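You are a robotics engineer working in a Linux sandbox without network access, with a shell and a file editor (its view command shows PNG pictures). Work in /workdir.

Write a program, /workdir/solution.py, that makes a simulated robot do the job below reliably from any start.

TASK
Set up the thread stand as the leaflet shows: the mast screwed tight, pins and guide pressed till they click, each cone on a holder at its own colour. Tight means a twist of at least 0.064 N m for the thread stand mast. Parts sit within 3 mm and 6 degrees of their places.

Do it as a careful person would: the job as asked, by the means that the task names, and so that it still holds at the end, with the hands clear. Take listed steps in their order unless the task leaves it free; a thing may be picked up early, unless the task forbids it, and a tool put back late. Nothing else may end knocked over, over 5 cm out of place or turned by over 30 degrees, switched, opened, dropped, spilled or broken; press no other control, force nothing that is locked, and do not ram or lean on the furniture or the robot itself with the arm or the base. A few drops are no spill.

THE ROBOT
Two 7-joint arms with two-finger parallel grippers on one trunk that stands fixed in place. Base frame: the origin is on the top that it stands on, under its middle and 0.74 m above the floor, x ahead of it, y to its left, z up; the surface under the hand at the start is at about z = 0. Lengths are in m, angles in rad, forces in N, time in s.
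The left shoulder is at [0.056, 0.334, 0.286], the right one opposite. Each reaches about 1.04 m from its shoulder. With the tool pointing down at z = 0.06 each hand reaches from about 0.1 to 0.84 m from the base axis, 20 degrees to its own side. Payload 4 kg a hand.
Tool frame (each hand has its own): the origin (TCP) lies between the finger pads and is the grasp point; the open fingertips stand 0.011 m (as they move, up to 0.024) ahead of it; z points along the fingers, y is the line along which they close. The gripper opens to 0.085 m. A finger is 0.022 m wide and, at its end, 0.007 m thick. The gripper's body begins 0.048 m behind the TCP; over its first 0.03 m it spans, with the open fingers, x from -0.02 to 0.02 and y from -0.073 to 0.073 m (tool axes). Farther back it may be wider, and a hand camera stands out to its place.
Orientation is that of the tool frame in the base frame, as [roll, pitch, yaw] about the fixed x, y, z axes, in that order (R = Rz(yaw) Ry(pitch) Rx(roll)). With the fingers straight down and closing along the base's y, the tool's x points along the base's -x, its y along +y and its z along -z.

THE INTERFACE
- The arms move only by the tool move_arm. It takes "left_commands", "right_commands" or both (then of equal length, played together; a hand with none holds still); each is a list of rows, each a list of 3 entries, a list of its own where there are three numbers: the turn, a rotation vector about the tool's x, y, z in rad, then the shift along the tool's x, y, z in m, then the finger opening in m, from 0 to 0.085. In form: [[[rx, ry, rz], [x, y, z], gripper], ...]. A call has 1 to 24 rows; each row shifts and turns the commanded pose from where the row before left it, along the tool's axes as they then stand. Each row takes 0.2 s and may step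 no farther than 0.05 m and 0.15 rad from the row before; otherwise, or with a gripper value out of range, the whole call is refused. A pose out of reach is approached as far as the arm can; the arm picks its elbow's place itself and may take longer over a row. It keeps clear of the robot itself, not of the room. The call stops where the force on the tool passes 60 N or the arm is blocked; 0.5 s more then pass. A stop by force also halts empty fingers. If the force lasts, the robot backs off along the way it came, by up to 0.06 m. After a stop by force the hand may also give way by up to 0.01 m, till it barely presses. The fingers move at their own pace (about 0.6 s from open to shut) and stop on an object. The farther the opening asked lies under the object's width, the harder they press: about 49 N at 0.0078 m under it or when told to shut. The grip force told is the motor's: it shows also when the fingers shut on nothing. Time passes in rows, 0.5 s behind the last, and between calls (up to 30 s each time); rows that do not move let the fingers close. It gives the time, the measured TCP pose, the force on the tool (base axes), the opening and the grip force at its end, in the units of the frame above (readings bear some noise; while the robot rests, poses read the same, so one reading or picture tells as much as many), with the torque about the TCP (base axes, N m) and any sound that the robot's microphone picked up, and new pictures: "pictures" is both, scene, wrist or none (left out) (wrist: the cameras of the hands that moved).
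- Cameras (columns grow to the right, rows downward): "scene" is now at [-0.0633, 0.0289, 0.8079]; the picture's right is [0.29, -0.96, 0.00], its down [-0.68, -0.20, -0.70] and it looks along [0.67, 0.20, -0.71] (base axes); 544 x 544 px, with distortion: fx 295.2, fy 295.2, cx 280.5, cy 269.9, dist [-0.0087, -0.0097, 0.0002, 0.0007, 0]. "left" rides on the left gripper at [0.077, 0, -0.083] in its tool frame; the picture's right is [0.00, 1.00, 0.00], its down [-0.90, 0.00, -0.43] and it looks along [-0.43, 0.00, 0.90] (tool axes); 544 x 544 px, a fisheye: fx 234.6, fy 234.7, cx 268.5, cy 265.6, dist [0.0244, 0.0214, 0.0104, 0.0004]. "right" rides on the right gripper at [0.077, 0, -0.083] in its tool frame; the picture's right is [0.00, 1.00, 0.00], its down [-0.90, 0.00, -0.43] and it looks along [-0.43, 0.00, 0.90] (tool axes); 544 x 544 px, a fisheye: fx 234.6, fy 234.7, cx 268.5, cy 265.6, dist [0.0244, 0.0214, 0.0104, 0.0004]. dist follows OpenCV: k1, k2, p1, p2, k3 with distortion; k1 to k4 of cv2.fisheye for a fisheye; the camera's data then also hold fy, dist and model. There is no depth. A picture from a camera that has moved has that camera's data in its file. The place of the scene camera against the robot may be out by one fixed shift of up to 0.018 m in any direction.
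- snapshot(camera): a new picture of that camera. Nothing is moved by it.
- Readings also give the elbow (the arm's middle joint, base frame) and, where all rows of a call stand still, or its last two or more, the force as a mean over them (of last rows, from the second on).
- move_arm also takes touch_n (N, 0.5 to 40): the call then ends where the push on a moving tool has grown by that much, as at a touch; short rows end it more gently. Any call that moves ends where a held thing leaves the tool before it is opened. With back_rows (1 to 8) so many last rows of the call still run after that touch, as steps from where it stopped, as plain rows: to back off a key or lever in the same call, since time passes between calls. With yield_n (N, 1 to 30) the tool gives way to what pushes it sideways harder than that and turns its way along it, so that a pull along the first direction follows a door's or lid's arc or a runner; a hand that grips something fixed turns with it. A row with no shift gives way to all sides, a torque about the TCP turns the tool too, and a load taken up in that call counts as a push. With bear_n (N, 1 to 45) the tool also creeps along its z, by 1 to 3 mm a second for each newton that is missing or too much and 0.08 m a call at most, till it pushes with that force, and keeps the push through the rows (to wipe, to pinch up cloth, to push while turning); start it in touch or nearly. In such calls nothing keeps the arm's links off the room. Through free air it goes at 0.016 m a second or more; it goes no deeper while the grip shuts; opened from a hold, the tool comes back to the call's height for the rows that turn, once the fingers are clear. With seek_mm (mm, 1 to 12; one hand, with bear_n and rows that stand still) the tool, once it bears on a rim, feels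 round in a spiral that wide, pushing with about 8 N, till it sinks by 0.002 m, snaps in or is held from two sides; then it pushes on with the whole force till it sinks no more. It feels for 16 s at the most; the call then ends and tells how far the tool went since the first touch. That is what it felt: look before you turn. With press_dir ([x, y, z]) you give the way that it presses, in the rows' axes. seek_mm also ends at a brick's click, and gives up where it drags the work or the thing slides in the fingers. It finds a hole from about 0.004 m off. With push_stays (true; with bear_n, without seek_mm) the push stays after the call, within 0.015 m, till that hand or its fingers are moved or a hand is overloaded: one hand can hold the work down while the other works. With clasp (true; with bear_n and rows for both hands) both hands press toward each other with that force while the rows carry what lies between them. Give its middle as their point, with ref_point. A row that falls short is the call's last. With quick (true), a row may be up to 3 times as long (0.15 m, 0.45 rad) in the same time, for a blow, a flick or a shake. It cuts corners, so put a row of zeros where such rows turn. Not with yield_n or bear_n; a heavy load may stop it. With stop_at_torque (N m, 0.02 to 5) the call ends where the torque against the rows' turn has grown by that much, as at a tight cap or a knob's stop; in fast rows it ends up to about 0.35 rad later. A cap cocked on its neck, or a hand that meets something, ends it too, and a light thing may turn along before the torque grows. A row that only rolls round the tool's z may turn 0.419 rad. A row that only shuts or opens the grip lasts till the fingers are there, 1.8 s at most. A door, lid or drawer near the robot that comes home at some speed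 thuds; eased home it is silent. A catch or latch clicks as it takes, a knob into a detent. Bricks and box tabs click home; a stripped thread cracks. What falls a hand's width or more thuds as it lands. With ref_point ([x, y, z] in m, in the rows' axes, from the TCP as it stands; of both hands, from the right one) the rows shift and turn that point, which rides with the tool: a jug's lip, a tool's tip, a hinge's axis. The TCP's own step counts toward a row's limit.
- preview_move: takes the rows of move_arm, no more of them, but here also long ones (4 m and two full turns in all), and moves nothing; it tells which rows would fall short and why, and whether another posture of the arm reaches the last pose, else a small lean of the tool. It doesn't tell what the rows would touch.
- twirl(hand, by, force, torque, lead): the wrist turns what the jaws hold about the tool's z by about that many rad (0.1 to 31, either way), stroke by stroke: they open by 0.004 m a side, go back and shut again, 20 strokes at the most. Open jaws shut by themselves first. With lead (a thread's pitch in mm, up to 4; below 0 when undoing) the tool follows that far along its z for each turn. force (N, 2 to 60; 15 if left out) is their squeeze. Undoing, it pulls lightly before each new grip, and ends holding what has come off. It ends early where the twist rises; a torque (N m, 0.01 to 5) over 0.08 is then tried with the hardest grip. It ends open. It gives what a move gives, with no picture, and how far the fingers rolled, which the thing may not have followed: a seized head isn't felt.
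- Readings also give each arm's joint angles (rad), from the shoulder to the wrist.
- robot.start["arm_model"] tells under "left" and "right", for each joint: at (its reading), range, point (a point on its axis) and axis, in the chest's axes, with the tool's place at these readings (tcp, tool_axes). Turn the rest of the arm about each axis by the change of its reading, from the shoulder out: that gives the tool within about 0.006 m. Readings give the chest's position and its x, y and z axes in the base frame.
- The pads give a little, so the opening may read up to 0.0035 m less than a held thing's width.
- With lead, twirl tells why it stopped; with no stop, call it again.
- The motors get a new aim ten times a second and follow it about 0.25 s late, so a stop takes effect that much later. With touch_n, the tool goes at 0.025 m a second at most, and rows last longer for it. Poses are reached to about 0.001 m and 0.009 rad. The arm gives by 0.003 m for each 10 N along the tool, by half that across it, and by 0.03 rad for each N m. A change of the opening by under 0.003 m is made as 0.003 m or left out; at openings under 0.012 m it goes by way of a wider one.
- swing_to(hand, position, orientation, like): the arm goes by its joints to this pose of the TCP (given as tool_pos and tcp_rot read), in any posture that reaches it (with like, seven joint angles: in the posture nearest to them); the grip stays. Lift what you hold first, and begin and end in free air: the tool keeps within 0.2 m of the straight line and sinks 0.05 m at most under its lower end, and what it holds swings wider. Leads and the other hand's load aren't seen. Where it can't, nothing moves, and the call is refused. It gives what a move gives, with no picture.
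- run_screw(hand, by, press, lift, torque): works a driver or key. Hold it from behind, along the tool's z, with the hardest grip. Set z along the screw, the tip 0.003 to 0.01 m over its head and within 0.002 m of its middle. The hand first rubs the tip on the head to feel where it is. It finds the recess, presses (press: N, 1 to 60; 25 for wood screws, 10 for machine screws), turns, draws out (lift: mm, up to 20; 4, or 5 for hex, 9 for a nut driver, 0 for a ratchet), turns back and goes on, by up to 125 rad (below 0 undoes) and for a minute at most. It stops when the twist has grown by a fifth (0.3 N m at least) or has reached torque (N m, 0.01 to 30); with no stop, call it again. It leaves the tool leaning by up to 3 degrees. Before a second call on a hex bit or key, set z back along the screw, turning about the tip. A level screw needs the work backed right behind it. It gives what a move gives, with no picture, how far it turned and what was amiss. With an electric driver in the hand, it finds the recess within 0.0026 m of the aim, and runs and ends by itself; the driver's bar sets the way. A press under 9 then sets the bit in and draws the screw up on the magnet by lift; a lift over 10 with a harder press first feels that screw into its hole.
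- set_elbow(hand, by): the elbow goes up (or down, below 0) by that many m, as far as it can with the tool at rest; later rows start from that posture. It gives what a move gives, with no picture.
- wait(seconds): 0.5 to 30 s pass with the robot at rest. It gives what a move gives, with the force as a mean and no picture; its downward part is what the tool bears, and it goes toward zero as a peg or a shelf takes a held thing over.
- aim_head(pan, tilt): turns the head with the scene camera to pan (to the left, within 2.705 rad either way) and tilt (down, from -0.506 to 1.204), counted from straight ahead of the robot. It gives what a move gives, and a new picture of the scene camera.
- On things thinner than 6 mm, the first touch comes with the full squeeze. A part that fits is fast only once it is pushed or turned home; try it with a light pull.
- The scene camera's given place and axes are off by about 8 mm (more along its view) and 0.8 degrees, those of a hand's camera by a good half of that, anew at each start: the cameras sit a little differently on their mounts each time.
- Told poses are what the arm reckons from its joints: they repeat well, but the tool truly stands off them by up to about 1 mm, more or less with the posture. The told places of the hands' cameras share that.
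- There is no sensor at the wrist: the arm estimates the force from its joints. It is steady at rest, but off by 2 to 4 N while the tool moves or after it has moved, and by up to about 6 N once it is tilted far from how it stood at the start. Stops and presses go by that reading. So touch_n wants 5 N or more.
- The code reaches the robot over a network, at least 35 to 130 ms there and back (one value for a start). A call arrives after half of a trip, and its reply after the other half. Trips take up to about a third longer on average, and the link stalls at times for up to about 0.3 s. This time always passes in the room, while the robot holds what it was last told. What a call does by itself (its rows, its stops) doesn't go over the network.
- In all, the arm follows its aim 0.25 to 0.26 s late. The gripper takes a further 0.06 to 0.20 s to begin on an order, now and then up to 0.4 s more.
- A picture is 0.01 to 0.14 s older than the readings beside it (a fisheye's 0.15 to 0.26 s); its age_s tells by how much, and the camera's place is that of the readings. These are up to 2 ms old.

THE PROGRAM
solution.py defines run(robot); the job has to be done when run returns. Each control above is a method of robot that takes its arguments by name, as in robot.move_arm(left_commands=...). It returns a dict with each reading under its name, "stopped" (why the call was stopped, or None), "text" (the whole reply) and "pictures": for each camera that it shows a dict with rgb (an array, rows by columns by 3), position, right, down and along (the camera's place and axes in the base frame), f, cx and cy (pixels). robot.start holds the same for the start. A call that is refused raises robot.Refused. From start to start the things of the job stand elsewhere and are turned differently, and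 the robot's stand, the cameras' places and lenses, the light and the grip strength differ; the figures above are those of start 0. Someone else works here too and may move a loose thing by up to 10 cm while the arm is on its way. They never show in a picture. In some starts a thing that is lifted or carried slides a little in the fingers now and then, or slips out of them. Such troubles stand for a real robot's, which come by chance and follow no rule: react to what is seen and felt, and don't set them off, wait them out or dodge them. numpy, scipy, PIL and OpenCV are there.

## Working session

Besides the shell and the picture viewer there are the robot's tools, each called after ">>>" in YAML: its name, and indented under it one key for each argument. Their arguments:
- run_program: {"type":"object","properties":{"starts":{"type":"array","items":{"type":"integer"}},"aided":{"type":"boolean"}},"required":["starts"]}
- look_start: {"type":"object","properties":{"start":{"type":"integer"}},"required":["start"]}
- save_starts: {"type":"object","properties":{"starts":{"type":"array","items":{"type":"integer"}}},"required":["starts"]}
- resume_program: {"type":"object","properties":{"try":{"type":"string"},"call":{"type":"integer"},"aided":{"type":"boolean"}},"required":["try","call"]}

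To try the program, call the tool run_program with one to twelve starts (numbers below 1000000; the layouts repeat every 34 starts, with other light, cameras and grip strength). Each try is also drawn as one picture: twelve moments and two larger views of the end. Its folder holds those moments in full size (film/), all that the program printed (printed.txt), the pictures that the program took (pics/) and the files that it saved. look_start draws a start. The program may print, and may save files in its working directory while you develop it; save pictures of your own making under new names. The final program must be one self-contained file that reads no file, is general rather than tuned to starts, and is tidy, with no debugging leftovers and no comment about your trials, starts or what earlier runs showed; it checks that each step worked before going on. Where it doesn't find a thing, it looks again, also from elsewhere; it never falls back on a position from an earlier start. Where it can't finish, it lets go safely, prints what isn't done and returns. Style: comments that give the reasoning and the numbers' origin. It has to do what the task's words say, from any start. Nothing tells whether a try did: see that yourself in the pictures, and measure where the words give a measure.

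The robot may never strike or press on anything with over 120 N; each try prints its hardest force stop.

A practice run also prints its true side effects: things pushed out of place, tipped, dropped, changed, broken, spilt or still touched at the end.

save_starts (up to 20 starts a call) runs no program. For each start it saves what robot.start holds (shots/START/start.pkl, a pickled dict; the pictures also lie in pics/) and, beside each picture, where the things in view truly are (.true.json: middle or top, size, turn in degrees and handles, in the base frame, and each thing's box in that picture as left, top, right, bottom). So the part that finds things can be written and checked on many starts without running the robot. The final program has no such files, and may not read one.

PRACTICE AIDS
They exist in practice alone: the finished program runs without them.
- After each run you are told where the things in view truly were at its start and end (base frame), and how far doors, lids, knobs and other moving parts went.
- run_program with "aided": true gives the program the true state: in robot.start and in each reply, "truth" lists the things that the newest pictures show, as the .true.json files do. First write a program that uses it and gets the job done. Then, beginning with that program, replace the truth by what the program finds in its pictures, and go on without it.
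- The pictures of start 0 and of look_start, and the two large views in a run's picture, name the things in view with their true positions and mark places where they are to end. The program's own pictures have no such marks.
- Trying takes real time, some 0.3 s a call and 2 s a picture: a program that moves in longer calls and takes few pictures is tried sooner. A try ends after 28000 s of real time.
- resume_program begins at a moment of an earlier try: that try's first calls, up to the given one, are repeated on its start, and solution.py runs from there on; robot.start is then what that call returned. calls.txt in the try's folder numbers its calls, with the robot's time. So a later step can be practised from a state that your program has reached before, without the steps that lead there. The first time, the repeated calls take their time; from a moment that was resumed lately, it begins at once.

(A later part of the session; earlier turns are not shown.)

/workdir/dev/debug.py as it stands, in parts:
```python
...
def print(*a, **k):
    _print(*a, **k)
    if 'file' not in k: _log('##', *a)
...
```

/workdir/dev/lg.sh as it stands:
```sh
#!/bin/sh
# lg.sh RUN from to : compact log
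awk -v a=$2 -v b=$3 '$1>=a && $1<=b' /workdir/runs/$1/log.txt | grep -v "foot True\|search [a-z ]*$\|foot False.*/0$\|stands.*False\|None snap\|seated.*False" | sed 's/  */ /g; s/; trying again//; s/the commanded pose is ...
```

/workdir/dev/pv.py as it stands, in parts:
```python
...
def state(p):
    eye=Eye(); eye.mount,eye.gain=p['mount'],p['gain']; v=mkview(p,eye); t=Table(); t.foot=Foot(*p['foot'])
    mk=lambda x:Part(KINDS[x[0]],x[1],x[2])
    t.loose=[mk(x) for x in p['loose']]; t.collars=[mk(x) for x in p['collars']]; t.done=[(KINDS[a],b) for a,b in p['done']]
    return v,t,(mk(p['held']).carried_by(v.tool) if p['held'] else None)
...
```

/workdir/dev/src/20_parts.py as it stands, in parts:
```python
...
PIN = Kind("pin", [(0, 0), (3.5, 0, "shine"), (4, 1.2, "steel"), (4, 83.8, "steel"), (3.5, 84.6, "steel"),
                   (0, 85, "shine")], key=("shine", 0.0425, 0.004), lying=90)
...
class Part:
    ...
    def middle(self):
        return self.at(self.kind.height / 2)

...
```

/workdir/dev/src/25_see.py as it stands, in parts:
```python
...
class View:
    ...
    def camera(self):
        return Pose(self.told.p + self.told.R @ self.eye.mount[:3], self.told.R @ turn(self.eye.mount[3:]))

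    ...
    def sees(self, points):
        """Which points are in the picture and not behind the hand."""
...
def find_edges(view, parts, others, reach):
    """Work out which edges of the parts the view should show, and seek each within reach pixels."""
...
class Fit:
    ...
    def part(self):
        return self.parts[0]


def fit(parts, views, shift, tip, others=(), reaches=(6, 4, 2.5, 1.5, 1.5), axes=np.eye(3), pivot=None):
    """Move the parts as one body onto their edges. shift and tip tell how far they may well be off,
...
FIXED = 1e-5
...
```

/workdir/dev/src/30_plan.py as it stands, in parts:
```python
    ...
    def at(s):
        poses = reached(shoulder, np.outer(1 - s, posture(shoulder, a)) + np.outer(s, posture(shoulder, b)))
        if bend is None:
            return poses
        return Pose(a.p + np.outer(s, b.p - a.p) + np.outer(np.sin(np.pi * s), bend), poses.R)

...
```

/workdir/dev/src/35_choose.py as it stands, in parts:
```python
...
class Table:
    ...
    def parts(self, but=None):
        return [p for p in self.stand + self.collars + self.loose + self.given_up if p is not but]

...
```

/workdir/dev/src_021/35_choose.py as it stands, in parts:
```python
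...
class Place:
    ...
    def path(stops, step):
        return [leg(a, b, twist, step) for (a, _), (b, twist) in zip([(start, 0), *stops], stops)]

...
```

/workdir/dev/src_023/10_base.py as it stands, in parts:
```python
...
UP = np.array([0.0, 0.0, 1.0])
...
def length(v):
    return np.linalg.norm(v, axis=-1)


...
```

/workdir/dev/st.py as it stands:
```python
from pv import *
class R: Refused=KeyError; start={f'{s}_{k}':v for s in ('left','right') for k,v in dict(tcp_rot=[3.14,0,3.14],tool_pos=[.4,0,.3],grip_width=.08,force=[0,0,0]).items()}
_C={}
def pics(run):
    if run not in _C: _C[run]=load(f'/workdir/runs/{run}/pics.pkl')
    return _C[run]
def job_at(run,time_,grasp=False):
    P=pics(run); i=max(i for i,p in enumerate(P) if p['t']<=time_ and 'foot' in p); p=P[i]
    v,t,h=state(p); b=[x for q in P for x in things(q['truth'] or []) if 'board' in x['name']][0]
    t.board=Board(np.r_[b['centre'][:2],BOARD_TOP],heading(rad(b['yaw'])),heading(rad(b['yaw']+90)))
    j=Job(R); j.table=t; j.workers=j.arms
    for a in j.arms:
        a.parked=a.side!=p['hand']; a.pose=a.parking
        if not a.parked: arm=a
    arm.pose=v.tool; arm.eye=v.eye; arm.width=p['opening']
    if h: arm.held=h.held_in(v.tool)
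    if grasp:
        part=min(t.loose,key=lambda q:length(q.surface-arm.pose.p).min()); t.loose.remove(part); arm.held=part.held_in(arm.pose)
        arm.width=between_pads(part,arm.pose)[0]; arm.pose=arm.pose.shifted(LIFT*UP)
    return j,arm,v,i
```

```bash
cd /workdir/dev && cat t17.py; grep -h "search .*|\|FIND" ../runs/023_start13/log.txt | cut -c1-220; grep -c FIND ../runs/023_*/log.txt | tr '\n' ' '
```

```text
# initial search on stored runs against truth
from st import *
for run in sys.argv[1:]:
    P=pics(run); n=min(i for i,p in enumerate(P) if p.get('loose')); eyes={}; V=[]
    for p in P[:n]:
        if 'mount' in p: eyes[p['hand']]=state(p)[0].eye
    for p in P[n:]:
        if 'mount' in p and p['hand'] in eyes: eyes[p['hand']].__dict__.update(mount=p['mount'],gain=p['gain'])
    V=[mkview(p,eyes[p['hand']]) for p in P[:n] if 'mount' in p]
    j,arm,v,i=job_at(run,P[n]['t']); t=j.table; t.loose=[]; t.collars=[]; t0=time.time()
    for kind in (*CONES.values(), HOLDER, MAST, GUIDE, PIN): j.add_found(kind,V,t.board.centre,.45)
    T={(x['name'],tuple(x['centre'])):x for p in P[:n] for x in things(p['truth'] or [])}.values()
    print(run,len(t.loose),'%.0fs'%(time.time()-t0),'line %.3f'%t.leaflet_line,[ '%.1f'%min(1000*length(p.middle-x['centre']) for x in T) for p in t.loose])
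  98.3 search pin in its collar | pin in its collar [749.4, -92.0, 51.5] tilt 0.0 | pin in its collar [676.2, -14.5, 51.5] tilt 0.0 | pin in its collar [713.2, -53.5, 51.5] tilt 0.0
 121.3 search blue cone | blue cone [340.0, 62.5, 48.0] tilt 0.0
 121.3 search red cone | red cone [435.1, 121.1, 48.0] tilt 0.0
 121.3 search yellow cone | yellow cone [302.5, 157.5, 48.0] tilt 0.0
 121.3 search holder | holder [369.3, 218.2, 27.2] tilt 0.0 | holder [487.2, 206.0, 27.2] tilt 0.0 | holder [533.2, 132.8, 27.2] tilt 0.0
 121.3 search mast | mast [790.0, -135.3, 89.0] tilt 0.0
 121.3 search guide | guide [610.0, -180.4, 18.0] tilt 0.0
 121.3 search pin in its collar | pin in its collar [749.4, -92.2, 51.5] tilt 0.0 | pin in its collar [676.2, -14.5, 51.5] tilt 0.0 | pin in its collar [713.2, -53.6, 51.5] tilt 0.0
 574.6 FIND holder hint [369.3, 218.2, 27.2] call 321 pic 37
 597.0 search holder | holder [405.3, 174.7, 27.2] tilt 0.0
../runs/023_start13/log.txt:1 ../runs/023_start16/log.txt:0 ../runs/023_start17/log.txt:0 ../runs/023_start18/log.txt:0 ../runs/023_start19/log.txt:1 ../runs/023_start22/log.txt:3 ../runs/023_start23/log.txt:0 ../runs/023_start24/log.txt:0 ../runs/023_start26/log.txt:0 ../runs/023_start27/log.txt:0 ../runs/023_start28/log.txt:0 ../runs/023_start30/log.txt:1 
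```

>>> run_program:
  starts: [102,103,104,105,106,107,108,109,110,111,112,113]

```text
start 102: the program ran to its end; ended at 1025 s after 664 calls; force stops 0; side effects: none; picture: runs/024_start102/film.png
truly, at the start (base frame, m): thread stand foot middle [0.469, 0.041, 0.023], turned 156.0 degrees; cone holder middle [0.523, 0.225, 0.027], turned -39.0 degrees; red thread cone middle [0.407, 0.212, 0.048], turned 135.0 degrees; cone holder middle [0.449, 0.281, 0.027], turned 135.0 degrees; yellow thread cone middle [0.3, 0.281, 0.048], turned -49.0 degrees; cone holder middle [0.429, 0.374, 0.024], turned 74.0 degrees; blue thread cone middle [0.32, 0.188, 0.048], turned 135.0 degrees; thread stand mast middle [0.77, -0.032, 0.089], turned 135.0 degrees; spool pin middle [0.653, 0.084, 0.052], turned 135.0 degrees; spool pin middle [0.691, 0.047, 0.052], turned 135.0 degrees; spool pin middle [0.728, 0.009, 0.052], turned 135.0 degrees; thread guide middle [0.687, -0.086, 0.018], turned -109.0 degrees; thread stand project board middle [0.49, 0.062, 0.013], turned 135.0 degrees; thread stand leaflet middle [0.275, -0.161, 0.133], turned 138.0 degrees
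truly, at the end (base frame, m): thread stand foot middle [0.469, 0.041, 0.023], turned 156.0 degrees; red thread cone middle [0.5, 0.0, 0.074], turned 140.0 degrees; cone holder middle [0.417, 0.036, 0.049], turned -32.0 degrees; yellow thread cone middle [0.491, 0.088, 0.074], turned -19.0 degrees; cone holder middle [0.5, -0.001, 0.049], turned 103.0 degrees; blue thread cone middle [0.416, 0.036, 0.074], turned 58.0 degrees; thread stand mast middle [0.469, 0.041, 0.105], turned 143.0 degrees; spool pin middle [0.49, 0.089, 0.063], turned -95.0 degrees; spool pin middle [0.499, -0.001, 0.063], turned -108.0 degrees; spool pin middle [0.417, 0.036, 0.063], turned 57.0 degrees; thread guide middle [0.469, 0.041, 0.184], turned 9.0 degrees
truly, parts that move: blue gift box right front ear turns from 90 (shut) to 0 (open) degrees: -0 at the start, -0 to -0 on the way, -0 at the end; blue gift box right side turns from 90 (shut) to 0 (open) degrees: -0 at the start, -0 to -0 on the way, -0 at the end
the holder slipped out of the fingers; trying again
the red cone slipped out of the fingers; trying again
the thread stand is set up

start 103: the program ran to its end; ended at 1163 s after 734 calls; force stops 0; side effects: none; picture: runs/024_start103/film.png
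truly, at the start (base frame, m): thread stand foot middle [0.53, -0.033, 0.023], turned -126.0 degrees; cone holder middle [0.575, 0.127, 0.027], turned -112.0 degrees; red thread cone middle [0.412, 0.133, 0.048], turned 136.0 degrees; cone holder middle [0.452, 0.203, 0.027], turned 136.0 degrees; yellow thread cone middle [0.317, 0.207, 0.048], turned 34.0 degrees; cone holder middle [0.379, 0.277, 0.027], turned 130.0 degrees; blue thread cone middle [0.325, 0.107, 0.048], turned 136.0 degrees; thread stand mast middle [0.779, -0.105, 0.089], turned 136.0 degrees; spool pin middle [0.66, 0.009, 0.052], turned 136.0 degrees; spool pin middle [0.698, -0.028, 0.052], turned 136.0 degrees; spool pin middle [0.737, -0.064, 0.052], turned 136.0 degrees; thread guide middle [0.669, -0.141, 0.018], turned 136.0 degrees; thread stand leaflet middle [0.303, -0.23, 0.133], turned 137.0 degrees; thread stand project board middle [0.498, -0.016, 0.013], turned 136.0 degrees
truly, at the end (base frame, m): thread stand foot middle [0.53, -0.033, 0.023], turned -126.0 degrees; cone holder middle [0.525, -0.085, 0.049], turned -113.0 degrees; red thread cone middle [0.577, -0.013, 0.074], turned -74.0 degrees; cone holder middle [0.488, -0.003, 0.049], turned 77.0 degrees; yellow thread cone middle [0.488, -0.004, 0.074], turned -110.0 degrees; cone holder middle [0.577, -0.012, 0.049], turned -8.0 degrees; blue thread cone middle [0.525, -0.086, 0.074], turned 138.0 degrees; thread stand mast middle [0.53, -0.033, 0.105], turned 105.0 degrees; thread guide middle [0.53, -0.033, 0.184], turned -62.0 degrees
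truly, parts that move: blue gift box right front ear turns from 90 (shut) to 0 (open) degrees: -0 at the start, -0 to -0 on the way, -0 at the end
the holder slipped out of the fingers; trying again
the blue cone slipped out of the fingers; trying again
the thread stand is set up

start 104: the program ran to its end; ended at 1013 s after 640 calls; force stops 0; side effects: none; picture: runs/024_start104/film.png
truly, at the start (base frame, m): thread stand foot middle [0.488, -0.007, 0.023], turned 135.0 degrees; cone holder middle [0.503, 0.157, 0.027], turned 135.0 degrees; red thread cone middle [0.392, 0.086, 0.048], turned -161.0 degrees; cone holder middle [0.448, 0.213, 0.027], turned 135.0 degrees; yellow thread cone middle [0.258, 0.278, 0.02], turned 46.0 degrees; cone holder middle [0.377, 0.305, 0.027], turned 150.0 degrees; blue thread cone middle [0.318, 0.12, 0.048], turned 135.0 degrees; thread stand mast middle [0.767, -0.103, 0.089], turned 135.0 degrees; spool pin middle [0.651, 0.014, 0.052], turned 135.0 degrees; spool pin middle [0.688, -0.023, 0.052], turned 135.0 degrees; spool pin middle [0.725, -0.061, 0.052], turned 135.0 degrees; thread guide middle [0.619, -0.131, 0.018], turned -121.0 degrees; thread stand leaflet middle [0.279, -0.201, 0.133], turned 133.0 degrees; thread stand project board middle [0.488, -0.007, 0.013], turned 135.0 degrees
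truly, at the end (base frame, m): thread stand foot middle [0.488, -0.007, 0.023], turned 135.0 degrees; cone holder middle [0.525, 0.03, 0.049], turned -75.0 degrees; red thread cone middle [0.502, -0.057, 0.074], turned -180.0 degrees; cone holder middle [0.439, 0.007, 0.049], turned -39.0 degrees; yellow thread cone middle [0.525, 0.03, 0.074], turned -131.0 degrees; cone holder middle [0.502, -0.057, 0.049], turned -156.0 degrees; blue thread cone middle [0.439, 0.007, 0.074], turned -3.0 degrees; thread stand mast middle [0.488, -0.007, 0.105], turned 95.0 degrees; spool pin middle [0.501, -0.057, 0.063], turned -160.0 degrees; spool pin middle [0.438, 0.007, 0.063], turned 21.0 degrees; thread guide middle [0.488, -0.007, 0.184], turned -31.0 degrees
truly, parts that move: blue gift box right front ear turns from 90 (shut) to 0 (open) degrees: -0 at the start, -0 to -0 on the way, -0 at the end
the thread stand is set up

start 105: the program ran to its end; ended at 1812 s after 1141 calls; force stops 0; side effects: none; picture: runs/024_start105/film.png
truly, at the start (base frame, m): thread stand foot middle [0.494, -0.064, 0.023], turned -133.0 degrees; cone holder middle [0.609, 0.089, 0.027], turned -97.0 degrees; red thread cone middle [0.423, 0.065, 0.048], turned 138.0 degrees; cone holder middle [0.502, 0.222, 0.025], turned 43.0 degrees; yellow thread cone middle [0.372, 0.173, 0.048], turned 137.0 degrees; cone holder middle [0.399, 0.268, 0.027], turned 115.0 degrees; blue thread cone middle [0.347, 0.089, 0.048], turned 137.0 degrees; thread stand mast middle [0.803, -0.121, 0.089], turned 137.0 degrees; spool pin middle [0.682, -0.008, 0.052], turned 137.0 degrees; spool pin middle [0.721, -0.044, 0.052], turned 137.0 degrees; spool pin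 middle [0.76, -0.08, 0.052], turned 137.0 degrees; thread guide middle [0.693, -0.157, 0.018], turned 137.0 degrees; thread stand leaflet middle [0.29, -0.254, 0.133], turned 143.0 degrees; thread stand project board middle [0.521, -0.034, 0.013], turned 137.0 degrees
truly, at the end (base frame, m): thread stand foot middle [0.494, -0.064, 0.023], turned -133.0 degrees; cone holder middle [0.502, 0.126, 0.027], turned 5.0 degrees; red thread cone middle [0.423, 0.065, 0.048], turned 138.0 degrees; cone holder middle [0.502, 0.222, 0.025], turned 44.0 degrees; yellow thread cone middle [0.372, 0.173, 0.048], turned 137.0 degrees; cone holder middle [0.399, 0.268, 0.027], turned 115.0 degrees; blue thread cone middle [0.347, 0.089, 0.048], turned 137.0 degrees; thread stand mast middle [0.494, -0.064, 0.105], turned 168.0 degrees; spool pin middle [0.544, -0.048, 0.063], turned 46.0 degrees; spool pin middle [0.627, -0.007, 0.013], turned -155.0 degrees; spool pin middle [0.483, -0.114, 0.063], turned -154.0 degrees; thread guide middle [0.562, 0.066, 0.018], turned 170.0 degrees
truly, parts that move: blue gift box right front ear turns from 90 (shut) to 0 (open) degrees: -0 at the start, -0 to -0 on the way, -0 at the end; blue gift box right side turns from 90 (shut) to 0 (open) degrees: -0 at the start, -0 to -0 on the way, -0 at the end; blue gift box right back ear turns from 90 (shut) to 0 (open) degrees: 0 at the start, 0 to 0 on the way, 0 at the end
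the pin slipped out of the fingers; trying again
the pin is not where it was; trying again
the pin is out of reach; trying again
a pin was not found; trying again
a pin was not found; trying again
the pin is out of reach; trying again
a pin was not found; trying again
a pin was not found; trying again
a pin was not found; trying again
a pin was not found; trying again
a pin was not found; trying again
giving up: too many goes at one step
not done: pin at yellow, holder at blue, holder at red, holder at yellow, blue cone, red cone, yellow cone, guide

start 106: the program ran to its end; ended at 935 s after 597 calls; force stops 0; side effects: none; picture: runs/024_start106/film.png
truly, at the start (base frame, m): thread stand foot middle [0.516, 0.021, 0.023], turned -52.0 degrees; cone holder middle [0.513, 0.264, 0.027], turned 60.0 degrees; red thread cone middle [0.427, 0.197, 0.048], turned -150.0 degrees; cone holder middle [0.441, 0.288, 0.027], turned 137.0 degrees; yellow thread cone middle [0.339, 0.275, 0.048], turned 137.0 degrees; cone holder middle [0.424, 0.375, 0.024], turned 20.0 degrees; blue thread cone middle [0.282, 0.182, 0.048], turned -86.0 degrees; thread stand mast middle [0.77, -0.018, 0.089], turned 137.0 degrees; spool pin middle [0.65, 0.095, 0.052], turned 137.0 degrees; spool pin middle [0.688, 0.058, 0.052], turned 137.0 degrees; spool pin middle [0.727, 0.022, 0.052], turned 137.0 degrees; thread guide middle [0.671, -0.086, 0.018], turned 57.0 degrees; thread stand leaflet middle [0.283, -0.193, 0.133], turned 124.0 degrees; thread stand project board middle [0.488, 0.069, 0.013], turned 137.0 degrees
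truly, at the end (base frame, m): thread stand foot middle [0.516, 0.021, 0.023], turned -53.0 degrees; cone holder middle [0.509, 0.073, 0.049], turned -52.0 degrees; red thread cone middle [0.51, 0.073, 0.074], turned 66.0 degrees; cone holder middle [0.564, 0.001, 0.049], turned 106.0 degrees; yellow thread cone middle [0.474, -0.01, 0.074], turned -38.0 degrees; cone holder middle [0.475, -0.01, 0.049], turned 54.0 degrees; blue thread cone middle [0.564, 0.001, 0.074], turned -44.0 degrees; thread stand mast middle [0.516, 0.021, 0.105], turned 144.0 degrees; spool pin middle [0.474, -0.01, 0.064], turned 127.0 degrees; spool pin middle [0.509, 0.073, 0.063], turned 53.0 degrees; spool pin middle [0.564, 0.001, 0.064], turned -169.0 degrees; thread guide middle [0.516, 0.021, 0.184], turned 146.0 degrees
truly, parts that move: blue gift box right front ear turns from 90 (shut) to 0 (open) degrees: -0 at the start, -0 to -0 on the way, -0 at the end
the red cone is not where it was; trying again
the thread stand is set up

start 107: the program ran to its end; ended at 1113 s after 696 calls; force stops 0; side effects: none; picture: runs/024_start107/film.png
truly, at the start (base frame, m): thread stand foot middle [0.532, -0.039, 0.023], turned 134.0 degrees; cone holder middle [0.55, 0.125, 0.027], turned 134.0 degrees; red thread cone middle [0.47, 0.11, 0.048], turned 43.0 degrees; cone holder middle [0.505, 0.203, 0.027], turned -97.0 degrees; yellow thread cone middle [0.271, 0.219, 0.02], turned -125.0 degrees; cone holder middle [0.415, 0.221, 0.027], turned -46.0 degrees; blue thread cone middle [0.345, 0.065, 0.048], turned -172.0 degrees; thread stand mast middle [0.811, -0.138, 0.089], turned 134.0 degrees; spool pin middle [0.695, -0.02, 0.052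], turned 134.0 degrees; spool pin middle [0.732, -0.058, 0.052], turned 134.0 degrees; spool pin middle [0.769, -0.095, 0.052], turned 134.0 degrees; thread guide middle [0.66, -0.168, 0.018], turned -136.0 degrees; thread stand leaflet middle [0.3, -0.229, 0.133], turned 138.0 degrees; thread stand project board middle [0.532, -0.039, 0.013], turned 134.0 degrees
truly, at the end (base frame, m): thread stand foot middle [0.532, -0.038, 0.023], turned 133.0 degrees; cone holder middle [0.57, -0.003, 0.049], turned 8.0 degrees; red thread cone middle [0.544, -0.088, 0.074], turned 25.0 degrees; cone holder middle [0.544, -0.088, 0.049], turned -19.0 degrees; yellow thread cone middle [0.57, -0.003, 0.074], turned 179.0 degrees; cone holder middle [0.482, -0.024, 0.049], turned -100.0 degrees; blue thread cone middle [0.482, -0.024, 0.074], turned 53.0 degrees; thread stand mast middle [0.532, -0.038, 0.105], turned 166.0 degrees; spool pin middle [0.57, -0.003, 0.063], turned 8.0 degrees; spool pin middle [0.544, -0.089, 0.063], turned -145.0 degrees; spool pin middle [0.482, -0.023, 0.063], turned 69.0 degrees; thread guide middle [0.532, -0.038, 0.184], turned 26.0 degrees
truly, parts that move: blue gift box right front ear turns from 90 (shut) to 0 (open) degrees: -0 at the start, -0 to -0 on the way, -0 at the end
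the blue cone slipped out of the fingers; trying again
the thread stand is set up

start 108: the program ran to its end; ended at 876 s after 573 calls; force stops 0; side effects: none; picture: runs/024_start108/film.png
truly, at the start (base frame, m): thread stand foot middle [0.453, 0.028, 0.023], turned 135.0 degrees; cone holder middle [0.501, 0.208, 0.027], turned 180.0 degrees; red thread cone middle [0.37, 0.179, 0.048], turned 135.0 degrees; cone holder middle [0.421, 0.267, 0.027], turned -105.0 degrees; yellow thread cone middle [0.31, 0.239, 0.048], turned 135.0 degrees; cone holder middle [0.379, 0.347, 0.025], turned 73.0 degrees; blue thread cone middle [0.264, 0.143, 0.048], turned 45.0 degrees; thread stand mast middle [0.732, -0.067, 0.089], turned 135.0 degrees; spool pin middle [0.615, 0.049, 0.052], turned 135.0 degrees; spool pin middle [0.653, 0.012, 0.052], turned 135.0 degrees; spool pin middle [0.69, -0.025, 0.052], turned 135.0 degrees; thread guide middle [0.592, -0.071, 0.018], turned 35.0 degrees; thread stand project board middle [0.453, 0.028, 0.013], turned 135.0 degrees; thread stand leaflet middle [0.233, -0.217, 0.133], turned 147.0 degrees
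truly, at the end (base frame, m): thread stand foot middle [0.453, 0.028, 0.023], turned 135.0 degrees; cone holder middle [0.489, 0.065, 0.049], turned -138.0 degrees; red thread cone middle [0.466, -0.022, 0.074], turned 117.0 degrees; cone holder middle [0.402, 0.042, 0.049], turned 57.0 degrees; yellow thread cone middle [0.489, 0.065, 0.074], turned -123.0 degrees; cone holder middle [0.466, -0.022, 0.049], turned 87.0 degrees; blue thread cone middle [0.402, 0.042, 0.074], turned -69.0 degrees; thread stand mast middle [0.453, 0.028, 0.105], turned 117.0 degrees; thread guide middle [0.453, 0.028, 0.184], turned -152.0 degrees
truly, parts that move: blue gift box right front ear turns from 90 (shut) to 0 (open) degrees: -0 at the start, -0 to -0 on the way, -0 at the end
the thread stand is set up

start 109: the program ran to its end; ended at 974 s after 626 calls; force stops 0; side effects: none; picture: runs/024_start109/film.png
truly, at the start (base frame, m): thread stand foot middle [0.54, -0.046, 0.023], turned 135.0 degrees; cone holder middle [0.608, 0.074, 0.027], turned 124.0 degrees; red thread cone middle [0.458, 0.105, 0.048], turned 135.0 degrees; cone holder middle [0.524, 0.164, 0.027], turned 146.0 degrees; yellow thread cone middle [0.364, 0.17, 0.048], turned 55.0 degrees; cone holder middle [0.422, 0.273, 0.025], turned 133.0 degrees; blue thread cone middle [0.375, 0.057, 0.048], turned -48.0 degrees; thread stand mast middle [0.818, -0.143, 0.089], turned 135.0 degrees; spool pin middle [0.702, -0.025, 0.052], turned 135.0 degrees; spool pin middle [0.777, -0.101, 0.052], turned 135.0 degrees; thread guide middle [0.687, -0.187, 0.018], turned -102.0 degrees; thread stand leaflet middle [0.35, -0.272, 0.133], turned 138.0 degrees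; thread stand project board middle [0.54, -0.046, 0.013], turned 135.0 degrees
truly, at the end (base frame, m): thread stand foot middle [0.54, -0.046, 0.023], turned 135.0 degrees; cone holder middle [0.577, -0.009, 0.049], turned 34.0 degrees; red thread cone middle [0.553, -0.095, 0.074], turned 117.0 degrees; cone holder middle [0.553, -0.095, 0.049], turned -77.0 degrees; yellow thread cone middle [0.577, -0.008, 0.074], turned -143.0 degrees; cone holder middle [0.49, -0.032, 0.049], turned -3.0 degrees; blue thread cone middle [0.49, -0.032, 0.074], turned 174.0 degrees; thread stand mast middle [0.54, -0.046, 0.105], turned 166.0 degrees; spool pin middle [0.577, -0.009, 0.063], turned 8.0 degrees; spool pin middle [0.553, -0.096, 0.063], turned -147.0 degrees; spool pin middle [0.49, -0.032, 0.063], turned 117.0 degrees; thread guide middle [0.54, -0.046, 0.184], turned 59.0 degrees; thread stand leaflet middle [0.35, -0.272, 0.133], turned 138.0 degrees
truly, parts that move: blue gift box right front ear turns from 90 (shut) to 0 (open) degrees: -0 at the start, -0 to -0 on the way, -0 at the end
the thread stand is set up

start 110: the program ran to its end; ended at 934 s after 606 calls; force stops 0; side effects: none; picture: runs/024_start110/film.png
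truly, at the start (base frame, m): thread stand foot middle [0.506, -0.061, 0.023], turned 53.0 degrees; cone holder middle [0.552, 0.123, 0.027], turned 133.0 degrees; red thread cone middle [0.437, 0.137, 0.048], turned -55.0 degrees; cone holder middle [0.528, 0.193, 0.027], turned 20.0 degrees; yellow thread cone middle [0.329, 0.176, 0.048], turned -176.0 degrees; cone holder middle [0.445, 0.238, 0.027], turned 133.0 degrees; blue thread cone middle [0.366, 0.093, 0.048], turned 133.0 degrees; thread stand mast middle [0.806, -0.147, 0.089], turned 133.0 degrees; spool pin middle [0.694, -0.026, 0.052], turned 133.0 degrees; spool pin middle [0.73, -0.065, 0.052], turned 133.0 degrees; spool pin middle [0.766, -0.104, 0.052], turned 133.0 degrees; thread guide middle [0.694, -0.176, 0.018], turned 133.0 degrees; thread stand leaflet middle [0.301, -0.276, 0.133], turned 129.0 degrees; thread stand project board middle [0.53, -0.041, 0.013], turned 133.0 degrees
truly, at the end (base frame, m): thread stand foot middle [0.506, -0.061, 0.023], turned 53.0 degrees; cone holder middle [0.512, -0.009, 0.049], turned 7.0 degrees; red thread cone middle [0.459, -0.081, 0.074], turned -156.0 degrees; cone holder middle [0.547, -0.092, 0.049], turned -153.0 degrees; yellow thread cone middle [0.547, -0.092, 0.074], turned -158.0 degrees; cone holder middle [0.458, -0.081, 0.049], turned 81.0 degrees; blue thread cone middle [0.512, -0.009, 0.074], turned -17.0 degrees; thread stand mast middle [0.506, -0.061, 0.105], turned 92.0 degrees; spool pin middle [0.547, -0.092, 0.064], turned -150.0 degrees; spool pin middle [0.458, -0.081, 0.063], turned 54.0 degrees; spool pin middle [0.512, -0.009, 0.063], turned 42.0 degrees; thread guide middle [0.506, -0.061, 0.184], turned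 -65.0 degrees; thread stand leaflet middle [0.301, -0.276, 0.133], turned 129.0 degrees
truly, parts that move: blue gift box right front ear turns from 90 (shut) to 0 (open) degrees: -0 at the start, -0 to -0 on the way, -0 at the end
the thread stand is set up

start 111: the program ran to its end; ended at 1008 s after 629 calls; force stops 0; side effects: none; picture: runs/024_start111/film.png
truly, at the start (base frame, m): thread stand foot middle [0.508, -0.1, 0.023], turned -46.0 degrees; cone holder middle [0.502, 0.11, 0.027], turned -16.0 degrees; red thread cone middle [0.356, 0.115, 0.048], turned -123.0 degrees; cone holder middle [0.449, 0.206, 0.025], turned 89.0 degrees; yellow thread cone middle [0.31, 0.168, 0.048], turned 135.0 degrees; cone holder middle [0.356, 0.27, 0.027], turned -43.0 degrees; blue thread cone middle [0.283, 0.085, 0.048], turned 135.0 degrees; thread stand mast middle [0.732, -0.138, 0.089], turned 135.0 degrees; spool pin middle [0.615, -0.021, 0.052], turned 135.0 degrees; spool pin middle [0.653, -0.059, 0.052], turned 135.0 degrees; spool pin middle [0.69, -0.096, 0.052], turned 135.0 degrees; thread guide middle [0.634, -0.212, 0.018], turned 126.0 degrees; thread stand leaflet middle [0.269, -0.259, 0.133], turned 134.0 degrees; thread stand project board middle [0.453, -0.042, 0.013], turned 135.0 degrees
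truly, at the end (base frame, m): thread stand foot middle [0.508, -0.1, 0.023], turned -46.0 degrees; cone holder middle [0.558, -0.114, 0.049], turned 109.0 degrees; red thread cone middle [0.497, -0.049, 0.074], turned 39.0 degrees; cone holder middle [0.496, -0.049, 0.049], turned 7.0 degrees; yellow thread cone middle [0.471, -0.136, 0.074], turned 117.0 degrees; cone holder middle [0.471, -0.136, 0.049], turned 132.0 degrees; blue thread cone middle [0.559, -0.114, 0.074], turned 117.0 degrees; thread stand mast middle [0.508, -0.1, 0.105], turned 155.0 degrees; spool pin middle [0.471, -0.136, 0.063], turned 116.0 degrees; spool pin middle [0.496, -0.049, 0.063], turned -56.0 degrees; spool pin middle [0.558, -0.115, 0.063], turned -78.0 degrees; thread guide middle [0.508, -0.1, 0.184], turned -71.0 degrees
truly, parts that move: blue gift box right front ear turns from 90 (shut) to 0 (open) degrees: -0 at the start, -0 to -0 on the way, -0 at the end
the holder is not where it was; trying again
the thread stand is set up

start 112: the program ran to its end; ended at 949 s after 643 calls; force stops 0; side effects: none; picture: runs/024_start112/film.png
truly, at the start (base frame, m): thread stand foot middle [0.555, -0.09, 0.023], turned 0.0 degrees; cone holder middle [0.764, -0.019, 0.025], turned -62.0 degrees; red thread cone middle [0.638, 0.115, 0.048], turned 90.0 degrees; cone holder middle [0.765, 0.092, 0.025], turned -75.0 degrees; yellow thread cone middle [0.638, 0.2, 0.048], turned 90.0 degrees; cone holder middle [0.705, 0.229, 0.027], turned 162.0 degrees; blue thread cone middle [0.56, 0.16, 0.048], turned 90.0 degrees; thread stand mast middle [0.72, -0.315, 0.089], turned 90.0 degrees; spool pin middle [0.72, -0.15, 0.052], turned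 90.0 degrees; spool pin middle [0.72, -0.203, 0.052], turned 90.0 degrees; spool pin middle [0.72, -0.256, 0.052], turned 90.0 degrees; thread guide middle [0.618, -0.26, 0.018], turned 90.0 degrees; thread stand leaflet middle [0.269, -0.075, 0.133], turned 98.0 degrees; thread stand project board middle [0.59, -0.05, 0.013], turned 90.0 degrees
truly, at the end (base frame, m): thread stand foot middle [0.555, -0.09, 0.023], turned -1.0 degrees; cone holder middle [0.555, -0.142, 0.049], turned -35.0 degrees; red thread cone middle [0.512, -0.063, 0.074], turned -60.0 degrees; cone holder middle [0.511, -0.063, 0.049], turned -49.0 degrees; yellow thread cone middle [0.554, -0.143, 0.074], turned 132.0 degrees; cone holder middle [0.601, -0.064, 0.049], turned 58.0 degrees; blue thread cone middle [0.601, -0.063, 0.074], turned 85.0 degrees; thread stand mast middle [0.555, -0.09, 0.105], turned 12.0 degrees; spool pin middle [0.601, -0.064, 0.063], turned -58.0 degrees; spool pin middle [0.555, -0.142, 0.063], turned 168.0 degrees; spool pin middle [0.511, -0.063, 0.063], turned 72.0 degrees; thread guide middle [0.555, -0.09, 0.184], turned -108.0 degrees; blue gift box right lid wing middle [0.391, -0.693, 0.002], turned to 0.0 degrees (shut 90.0, open 0.0); gift box leaflet middle [0.142, -0.8, 0.133], turned 90.0 degrees; blue gift box right back ear middle [0.48, -0.682, 0.002], turned to 0.0 degrees (shut 90.0, open 0.0); blue gift box lid flap middle [0.313, -0.8, 0.002], turned to -0.0 degrees (shut 90.0, open 0.0)
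truly, parts that move: blue gift box right lid wing turns from 90 (shut) to 0 (open) degrees: 0 at the start, 0 to 0 on the way, 0 at the end; blue gift box right back ear turns from 90 (shut) to 0 (open) degrees: 0 at the start, 0 to 0 on the way, 0 at the end; blue gift box lid flap turns from 90 (shut) to 0 (open) degrees: -0 at the start, -0 to -0 on the way, -0 at the end; blue gift box right front ear turns from 90 (shut) to 0 (open) degrees: -0 at the start, -0 to -0 on the way, -0 at the end
the thread stand is set up

start 113: the program ran to its end; ended at 1044 s after 657 calls; force stops 0; side effects: none; picture: runs/024_start113/film.png
truly, at the start (base frame, m): thread stand foot middle [0.546, -0.077, 0.023], turned 140.0 degrees; cone holder middle [0.585, 0.087, 0.027], turned -51.0 degrees; red thread cone middle [0.456, 0.163, 0.048], turned 138.0 degrees; cone holder middle [0.51, 0.225, 0.024], turned 131.0 degrees; yellow thread cone middle [0.373, 0.173, 0.048], turned 137.0 degrees; cone holder middle [0.395, 0.253, 0.027], turned 50.0 degrees; blue thread cone middle [0.349, 0.088, 0.048], turned 137.0 degrees; thread stand mast middle [0.805, -0.12, 0.089], turned 137.0 degrees; spool pin middle [0.684, -0.007, 0.052], turned 137.0 degrees; spool pin middle [0.723, -0.043, 0.052], turned 137.0 degrees; spool pin middle [0.762, -0.08, 0.052], turned 137.0 degrees; thread guide middle [0.705, -0.183, 0.018], turned 169.0 degrees; thread stand leaflet middle [0.303, -0.28, 0.133], turned 135.0 degrees; thread stand project board middle [0.522, -0.033, 0.013], turned 137.0 degrees
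truly, at the end (base frame, m): thread stand foot middle [0.546, -0.078, 0.023], turned 140.0 degrees; cone holder middle [0.563, -0.126, 0.049], turned 13.0 degrees; red thread cone middle [0.562, -0.126, 0.074], turned -169.0 degrees; cone holder middle [0.495, -0.068, 0.049], turned 115.0 degrees; yellow thread cone middle [0.579, -0.039, 0.074], turned -49.0 degrees; cone holder middle [0.579, -0.038, 0.049], turned -153.0 degrees; blue thread cone middle [0.496, -0.068, 0.074], turned 70.0 degrees; thread stand mast middle [0.546, -0.078, 0.105], turned 178.0 degrees; spool pin middle [0.58, -0.038, 0.063], turned 10.0 degrees; spool pin middle [0.563, -0.126, 0.063], turned -144.0 degrees; thread guide middle [0.546, -0.078, 0.184], turned 116.0 degrees; thread stand leaflet middle [0.303, -0.28, 0.133], turned 135.0 degrees
truly, parts that move: blue gift box right front ear turns from 90 (shut) to 0 (open) degrees: -0 at the start, -0 to -0 on the way, -0 at the end
the mast slipped out of the fingers; trying again
the thread stand is set up
```

```bash
cd /workdir/dev && grep -n "##" ../runs/024_start105/log.txt | head -5; ./lg.sh 024_start105 430 1250 190 | head -90
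```

```text
50: 416.9 ## the pin slipped out of the fingers; trying again
61: 470.9 ## the pin is not where it was; trying again
85: 576.1 ## the pin is out of reach; trying again
135: 708.5 ## a pin was not found; trying again
185: 856.5 ## a pin was not found; trying again
 440.0 search pin | pin [627.8, -5.5, 12.6] tilt 96.2
 440.0 TAKE pin [627.8, -5.5, 12.6] tilt 96.2 call 235 pic 28 real 584
 463.3 locate ([-0.2, -2.5, 0.4], 90.0) fit 0.50/0.50/80
 470.9 locate ([-0.0, -0.1, -9.0], 90.0) fit 0.74/0.76/94
 470.9 ## the pin is not where it was
 472.6 TAKE pin [681.9, -8.7, 51.5] tilt 0.0 call 253 pic 30 real 608
 478.8 locate ([-0.1, 0.3, -0.0], 0.0) fit 0.79/0.59/47
 483.8 locate ([-0.2, 0.2, 0.0], 0.0) fit 0.92/0.76/109
 485.0 shut 0.008
 486.8 took left width 0.008 slant 8 held [-9.9, 0.0, 79.3] [ 0.142 0. -0.99 ]
 486.8 route top 0.197 rows 40
 497.1 load pic 32 moved [0.0, 0.0, 0.0] 0.0 deg support 0.58 -> 0.58/11
 504.6 lower 7 True at [549.9, -52.8, 30.8] push 1.8 click False
 514.6 lower 7 True at [543.6, -48.1, 23.4] push -1.3 click False
 518.5 press 8.6 at [543.5, -48.0, 20.7] click True
 521.4 TAKE holder [608.7, 88.5, 27.2] tilt 0.0 call 289 pic 33 real 701
 534.5 locate ([-0.4, -0.7, -0.0], 0.0) fit 1.00/0.97/96
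 542.1 locate ([0.0, -0.1, 0.0], 0.0) fit 0.49/0.77/99
 543.4 shut 0.0228
 545.0 took left width 0.0228 slant 0 held [-0.2, -0.0, 30.5] [-0.003 0. -1. ]
 545.0 PUT DOWN tilt 0.0
 545.0 route top 0.080 rows 112
 562.1 load pic 35 moved [1.3, -0.4, 0.2] 0.2 deg support 0.28 -> 0.70/79
 573.6 lower 7 True at [502.0, 125.4, 8.7] push 0.6 click False
 576.1 ## the pin is out of reach
 578.0 FIND pin hint [501.8, 126.0, 27.2] call 324 pic 36
 708.5 ## a pin was not found
 710.9 FIND pin hint [501.8, 126.0, 27.2] call 415 pic 52
 856.5 ## a pin was not found
 859.8 FIND pin hint [501.8, 126.0, 27.2] call 512 pic 68
 883.6 search pin | pin [684.3, -165.8, 4.0] tilt 90.0
 883.6 TAKE guide [693.4, -157.1, 18.0] tilt 0.0 call 526 pic 70 real 1035
 901.4 locate ([-0.4, 0.0, 0.0], 0.0) fit 0.84/0.88/141
 911.2 locate ([-0.0, -0.1, 0.0], 0.0) fit 0.73/0.80/156
 915.6 shut 0.0175
 917.2 took right width 0.0175 slant 8 held [-3.2, -0.0, 31.6] [ 0.136 0. -0.991]
 917.2 PUT DOWN tilt 0.0
 917.2 route top 0.181 rows 24
 926.3 load pic 72 moved [-0.7, -0.3, -0.8] 0.2 deg support 0.46 -> 0.85/106
 936.1 lower 7 True at [582.1, -214.2, 9.9] push 1.6 click False
 938.7 TAKE guide [581.8, -214.0, 18.0] tilt 0.0 call 566 pic 73 real 1099
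 948.3 locate ([0.8, -0.4, 0.0], 0.0) fit 0.86/0.89/141
 954.9 locate ([0.2, 0.1, 0.0], 0.0) fit 0.74/0.82/157
 956.2 shut 0.0175
 958.2 took right width 0.0175 slant 0 held [0.4, 0.0, 30.3] [ 0.003 0. -1. ]
 958.2 PUT DOWN tilt 0.0
 958.2 route top 0.179 rows 39
 971.5 load pic 75 moved [-0.9, 0.7, -0.5] 0.2 deg support 0.35 -> 0.73/113
 979.0 lower 7 True at [561.5, 66.5, 9.3] push 0.7 click False
 982.3 ## the pin is out of reach
 984.1 FIND pin hint [561.8, 66.0, 18.0] call 592 pic 76
1146.6 ## a pin was not found
1148.6 FIND pin hint [561.8, 66.0, 18.0] call 691 pic 92
```

View /workdir/runs/024_start105/film.png

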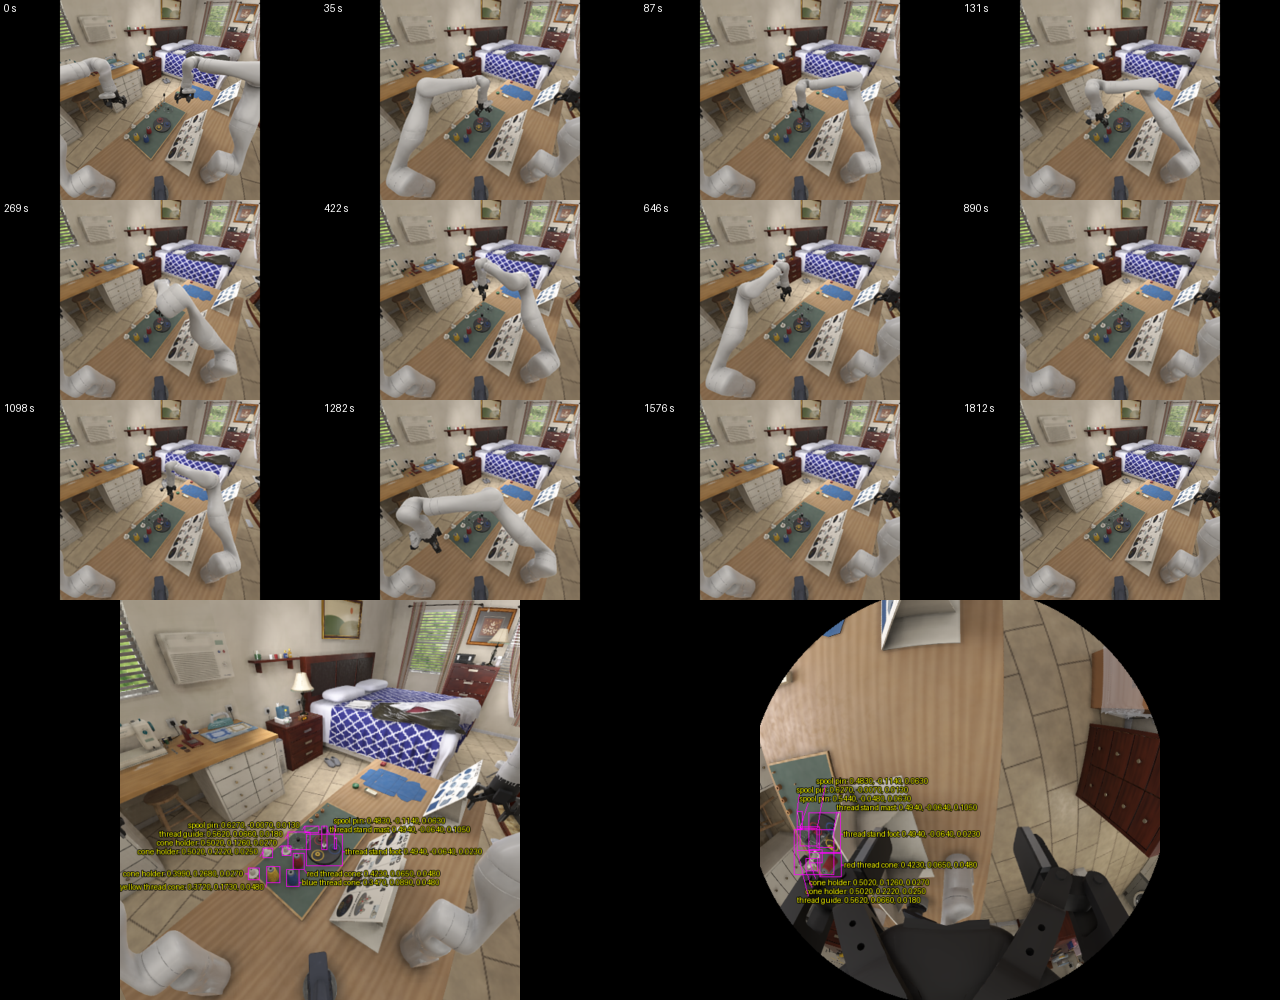

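```bash
cd /workdir/dev && python pv.py 024_start105 3 420 28 28:pin 29:pin 29 70:pin 70:pin:raw
```

```text
(no output)
```

View /workdir/dev/a.png

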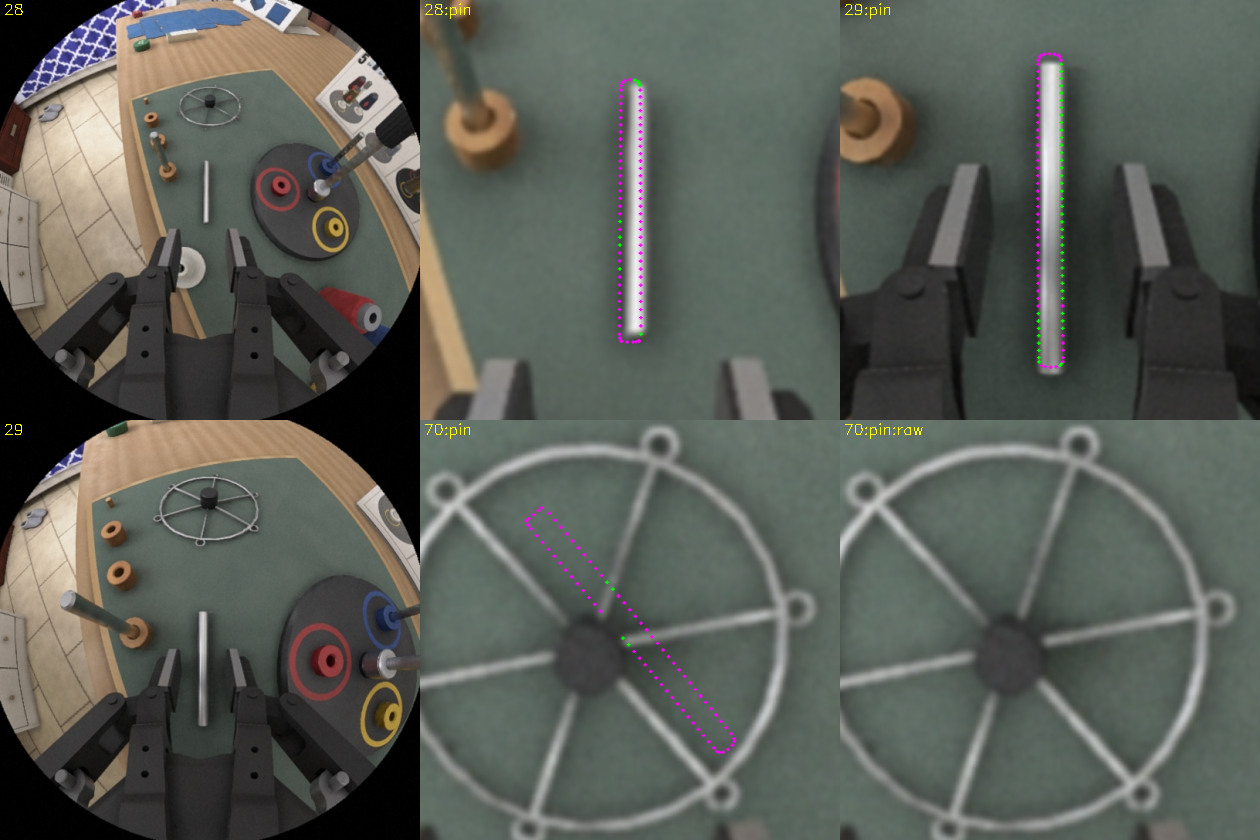

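```bash
cd /workdir/dev && cat > t20.py <<'E'
from st import *
P=pics('024_start105'); v0,t0,_=state(P[28]); v,t,_=state(P[29]); v0.eye=v.eye
pin=[p for p in t.loose if p.kind is PIN and p.lies][0]; oth=t.parts(pin)
print(pin.middle,pin.axis,v0.camera.p,v.camera.p, v.eye.mount)
for vs in ([v0],[v],[v0,v]):
    f=fit([pin],vs,0.006,0.2,oth,pivot=pin.at(PIN.key[1])); print(len(vs),'free',f.part.middle,f.part.axis,'%.2f %.2f %d'%(f.share,f.support,f.count))
    f=fit([pin],vs,(0.006,0.006,FIXED),(FIXED,FIXED,.1),oth); print('   held',f.part.middle,f.part.axis,'%.2f %.2f %d'%(f.share,f.support,f.count))
    e=find_edges(vs[-1],[pin],oth,6); end=np.abs(e.ways@pin.axis)>.5; print('   ends',end.sum(),np.round(e.miss[end],1),np.round(e.trust[end],1))
    side=np.sign((e.points-pin.middle)@np.cross(UP,pin.axis)); out=np.sign(((e.points-pin.middle)*e.ways).sum(1))
    print('   sides',[np.round(np.median((e.miss*e.pixel*out)[~end&(side==s)])*1000,2) for s in (-1,1)])
E
python t20.py; grep -n "refit(\|search(" src/[0-9]*.py
```

```text
[ 0.6276 -0.008   0.013 ] [-0.4289  0.9034  0.    ] [0.5851 0.0738 0.2233] [ 0.6251 -0.0102  0.1454] [ 0.0023 -0.0001  0.0036 -0.0067  0.0055  0.0043]
1 free [ 0.6277 -0.0082  0.0113] [-0.4272  0.9031  0.0438] 0.55 0.55 80
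   held [ 0.6275 -0.0079  0.013 ] [-0.4265  0.9045  0.    ] 0.50 0.50 80
   ends 10 [ 1.4  1.7  1.4  0.4 -0.7  1.2 -0.1  0.1  0.   0.2] [1.  1.  1.  0.7 1.  1.  1.  1.  1.  1. ]
   sides [np.float64(-1.81), np.float64(-0.21)]
1 free [ 0.6273 -0.0078  0.0063] [-0.4268  0.904   0.0263] 0.66 0.69 94
   held [ 0.6262 -0.0059  0.013 ] [-0.4303  0.9027  0.    ] 0.53 0.53 96
   ends 12 [ 4.4  4.4  4.4  4.4  4.4  2.9 -1.9  3.3  3.4  2.5 -0.   3.4] [1.  1.  1.  1.  1.  1.  1.  1.  0.8 0.4 0.6 1. ]
   sides [np.float64(-0.91), np.float64(-0.24)]
2 free [ 0.6275 -0.0083  0.0079] [-0.4278  0.8981  0.1016] 0.54 0.55 175
   held [ 0.6264 -0.006   0.013 ] [-0.4307  0.9025  0.    ] 0.53 0.53 176
   ends 12 [ 4.4  4.4  4.4  4.4  4.4  2.9 -1.9  3.3  3.4  2.5 -0.   3.4] [1.  1.  1.  1.  1.  1.  1.  1.  0.8 0.4 0.6 1. ]
   sides [np.float64(-0.91), np.float64(-0.24)]
src/25_see.py:409:def refit(part, views, others=(), reaches=(6, 4, 2.5, 1.5, 1.5), off=0.006):
src/25_see.py:431:def search(kind, views, near, half, known, wanted, allowed, level=BOARD_TOP / 2):
src/25_see.py:454:            tried = refit(rough.part, seeing, parts)
src/50_job.py:98:        collared = search(COLLARED, views, board.centre, 0.35, [], 3, lambda p: board.outside(p) < -0.015)
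src/50_job.py:168:            for pin in search(COLLARED, views, near, half, table.parts(), 3 - len(table.collars),
src/50_job.py:178:                for part in search(kind, views, near, half, table.parts(), self.missing(kind), allowed, level):
src/50_job.py:239:                    for moved in search(part.kind, [view], part.middle, 0.15, table.parts(but=part), 1, np.any):
src/50_job.py:247:                found = refit(replace(collar, kind=COLLARED), views, [p for p in others if p is not collar])
src/50_job.py:249:        found = refit(part, views, others)
```

```bash
cd /workdir/dev && cat > t21.py <<'E'
from st import *
import glob,os,st
for d in sorted(glob.glob('/workdir/runs/022_*'))+['/workdir/runs/024_start105']:
    run=os.path.basename(d); P=pics(run); out=[]
    for i,p in enumerate(P):
        if 'tool' not in p or p['held']: continue
        v,t,h=state(p)
        for pin in [q for q in t.loose if q.kind is PIN and q.lies and length(q.middle-v.camera.p)<.26 and v.sees(q.surface).mean()>.9]:
            oth=t.parts(pin); f=fit([pin],[v],(0.006,0.006,FIXED),(FIXED,FIXED,.1),oth); pin=f.part
            e=find_edges(v,[pin],oth,4); end=np.abs(e.ways@pin.axis)>.5
            if f.count<30 or f.support<.3: continue
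            side=np.sign((e.points-pin.middle)@np.cross(UP,pin.axis)); o=np.sign(((e.points-pin.middle)*e.ways).sum(1))
            w=6.4+sum(np.median((e.miss*e.pixel*o)[~end&(side==s)])*1000 for s in (-1,1))
            out.append('%d:d%.2f z%.0f w%.1f s%.2f'%(i,length(pin.middle-v.camera.p),pin.middle[2]*1000,w,f.support))
    print(run,*out[:10],sep='; '); st._C.clear()
E
python t21.py 2>&1 | grep -v Warn
```

```text
022_start11
022_start12
022_start14
022_start21
022_start25
022_start32; 25:d0.23 z16 w4.5 s0.54; 26:d0.13 z13 w5.5 s0.69; 29:d0.22 z14 w5.1 s0.61; 30:d0.13 z13 w4.3 s0.71; 33:d0.23 z14 w5.0 s0.64; 34:d0.13 z13 w5.4 s0.76; 37:d0.23 z15 w4.8 s0.67; 38:d0.13 z13 w4.6 s0.53
022_start5; 31:d0.25 z15 w6.2 s0.84; 32:d0.15 z15 w7.7 s0.62
022_start9
024_start105; 28:d0.23 z13 w4.5 s0.49; 29:d0.13 z13 w5.4 s0.53; 30:d0.25 z4 w5.6 s0.91
```

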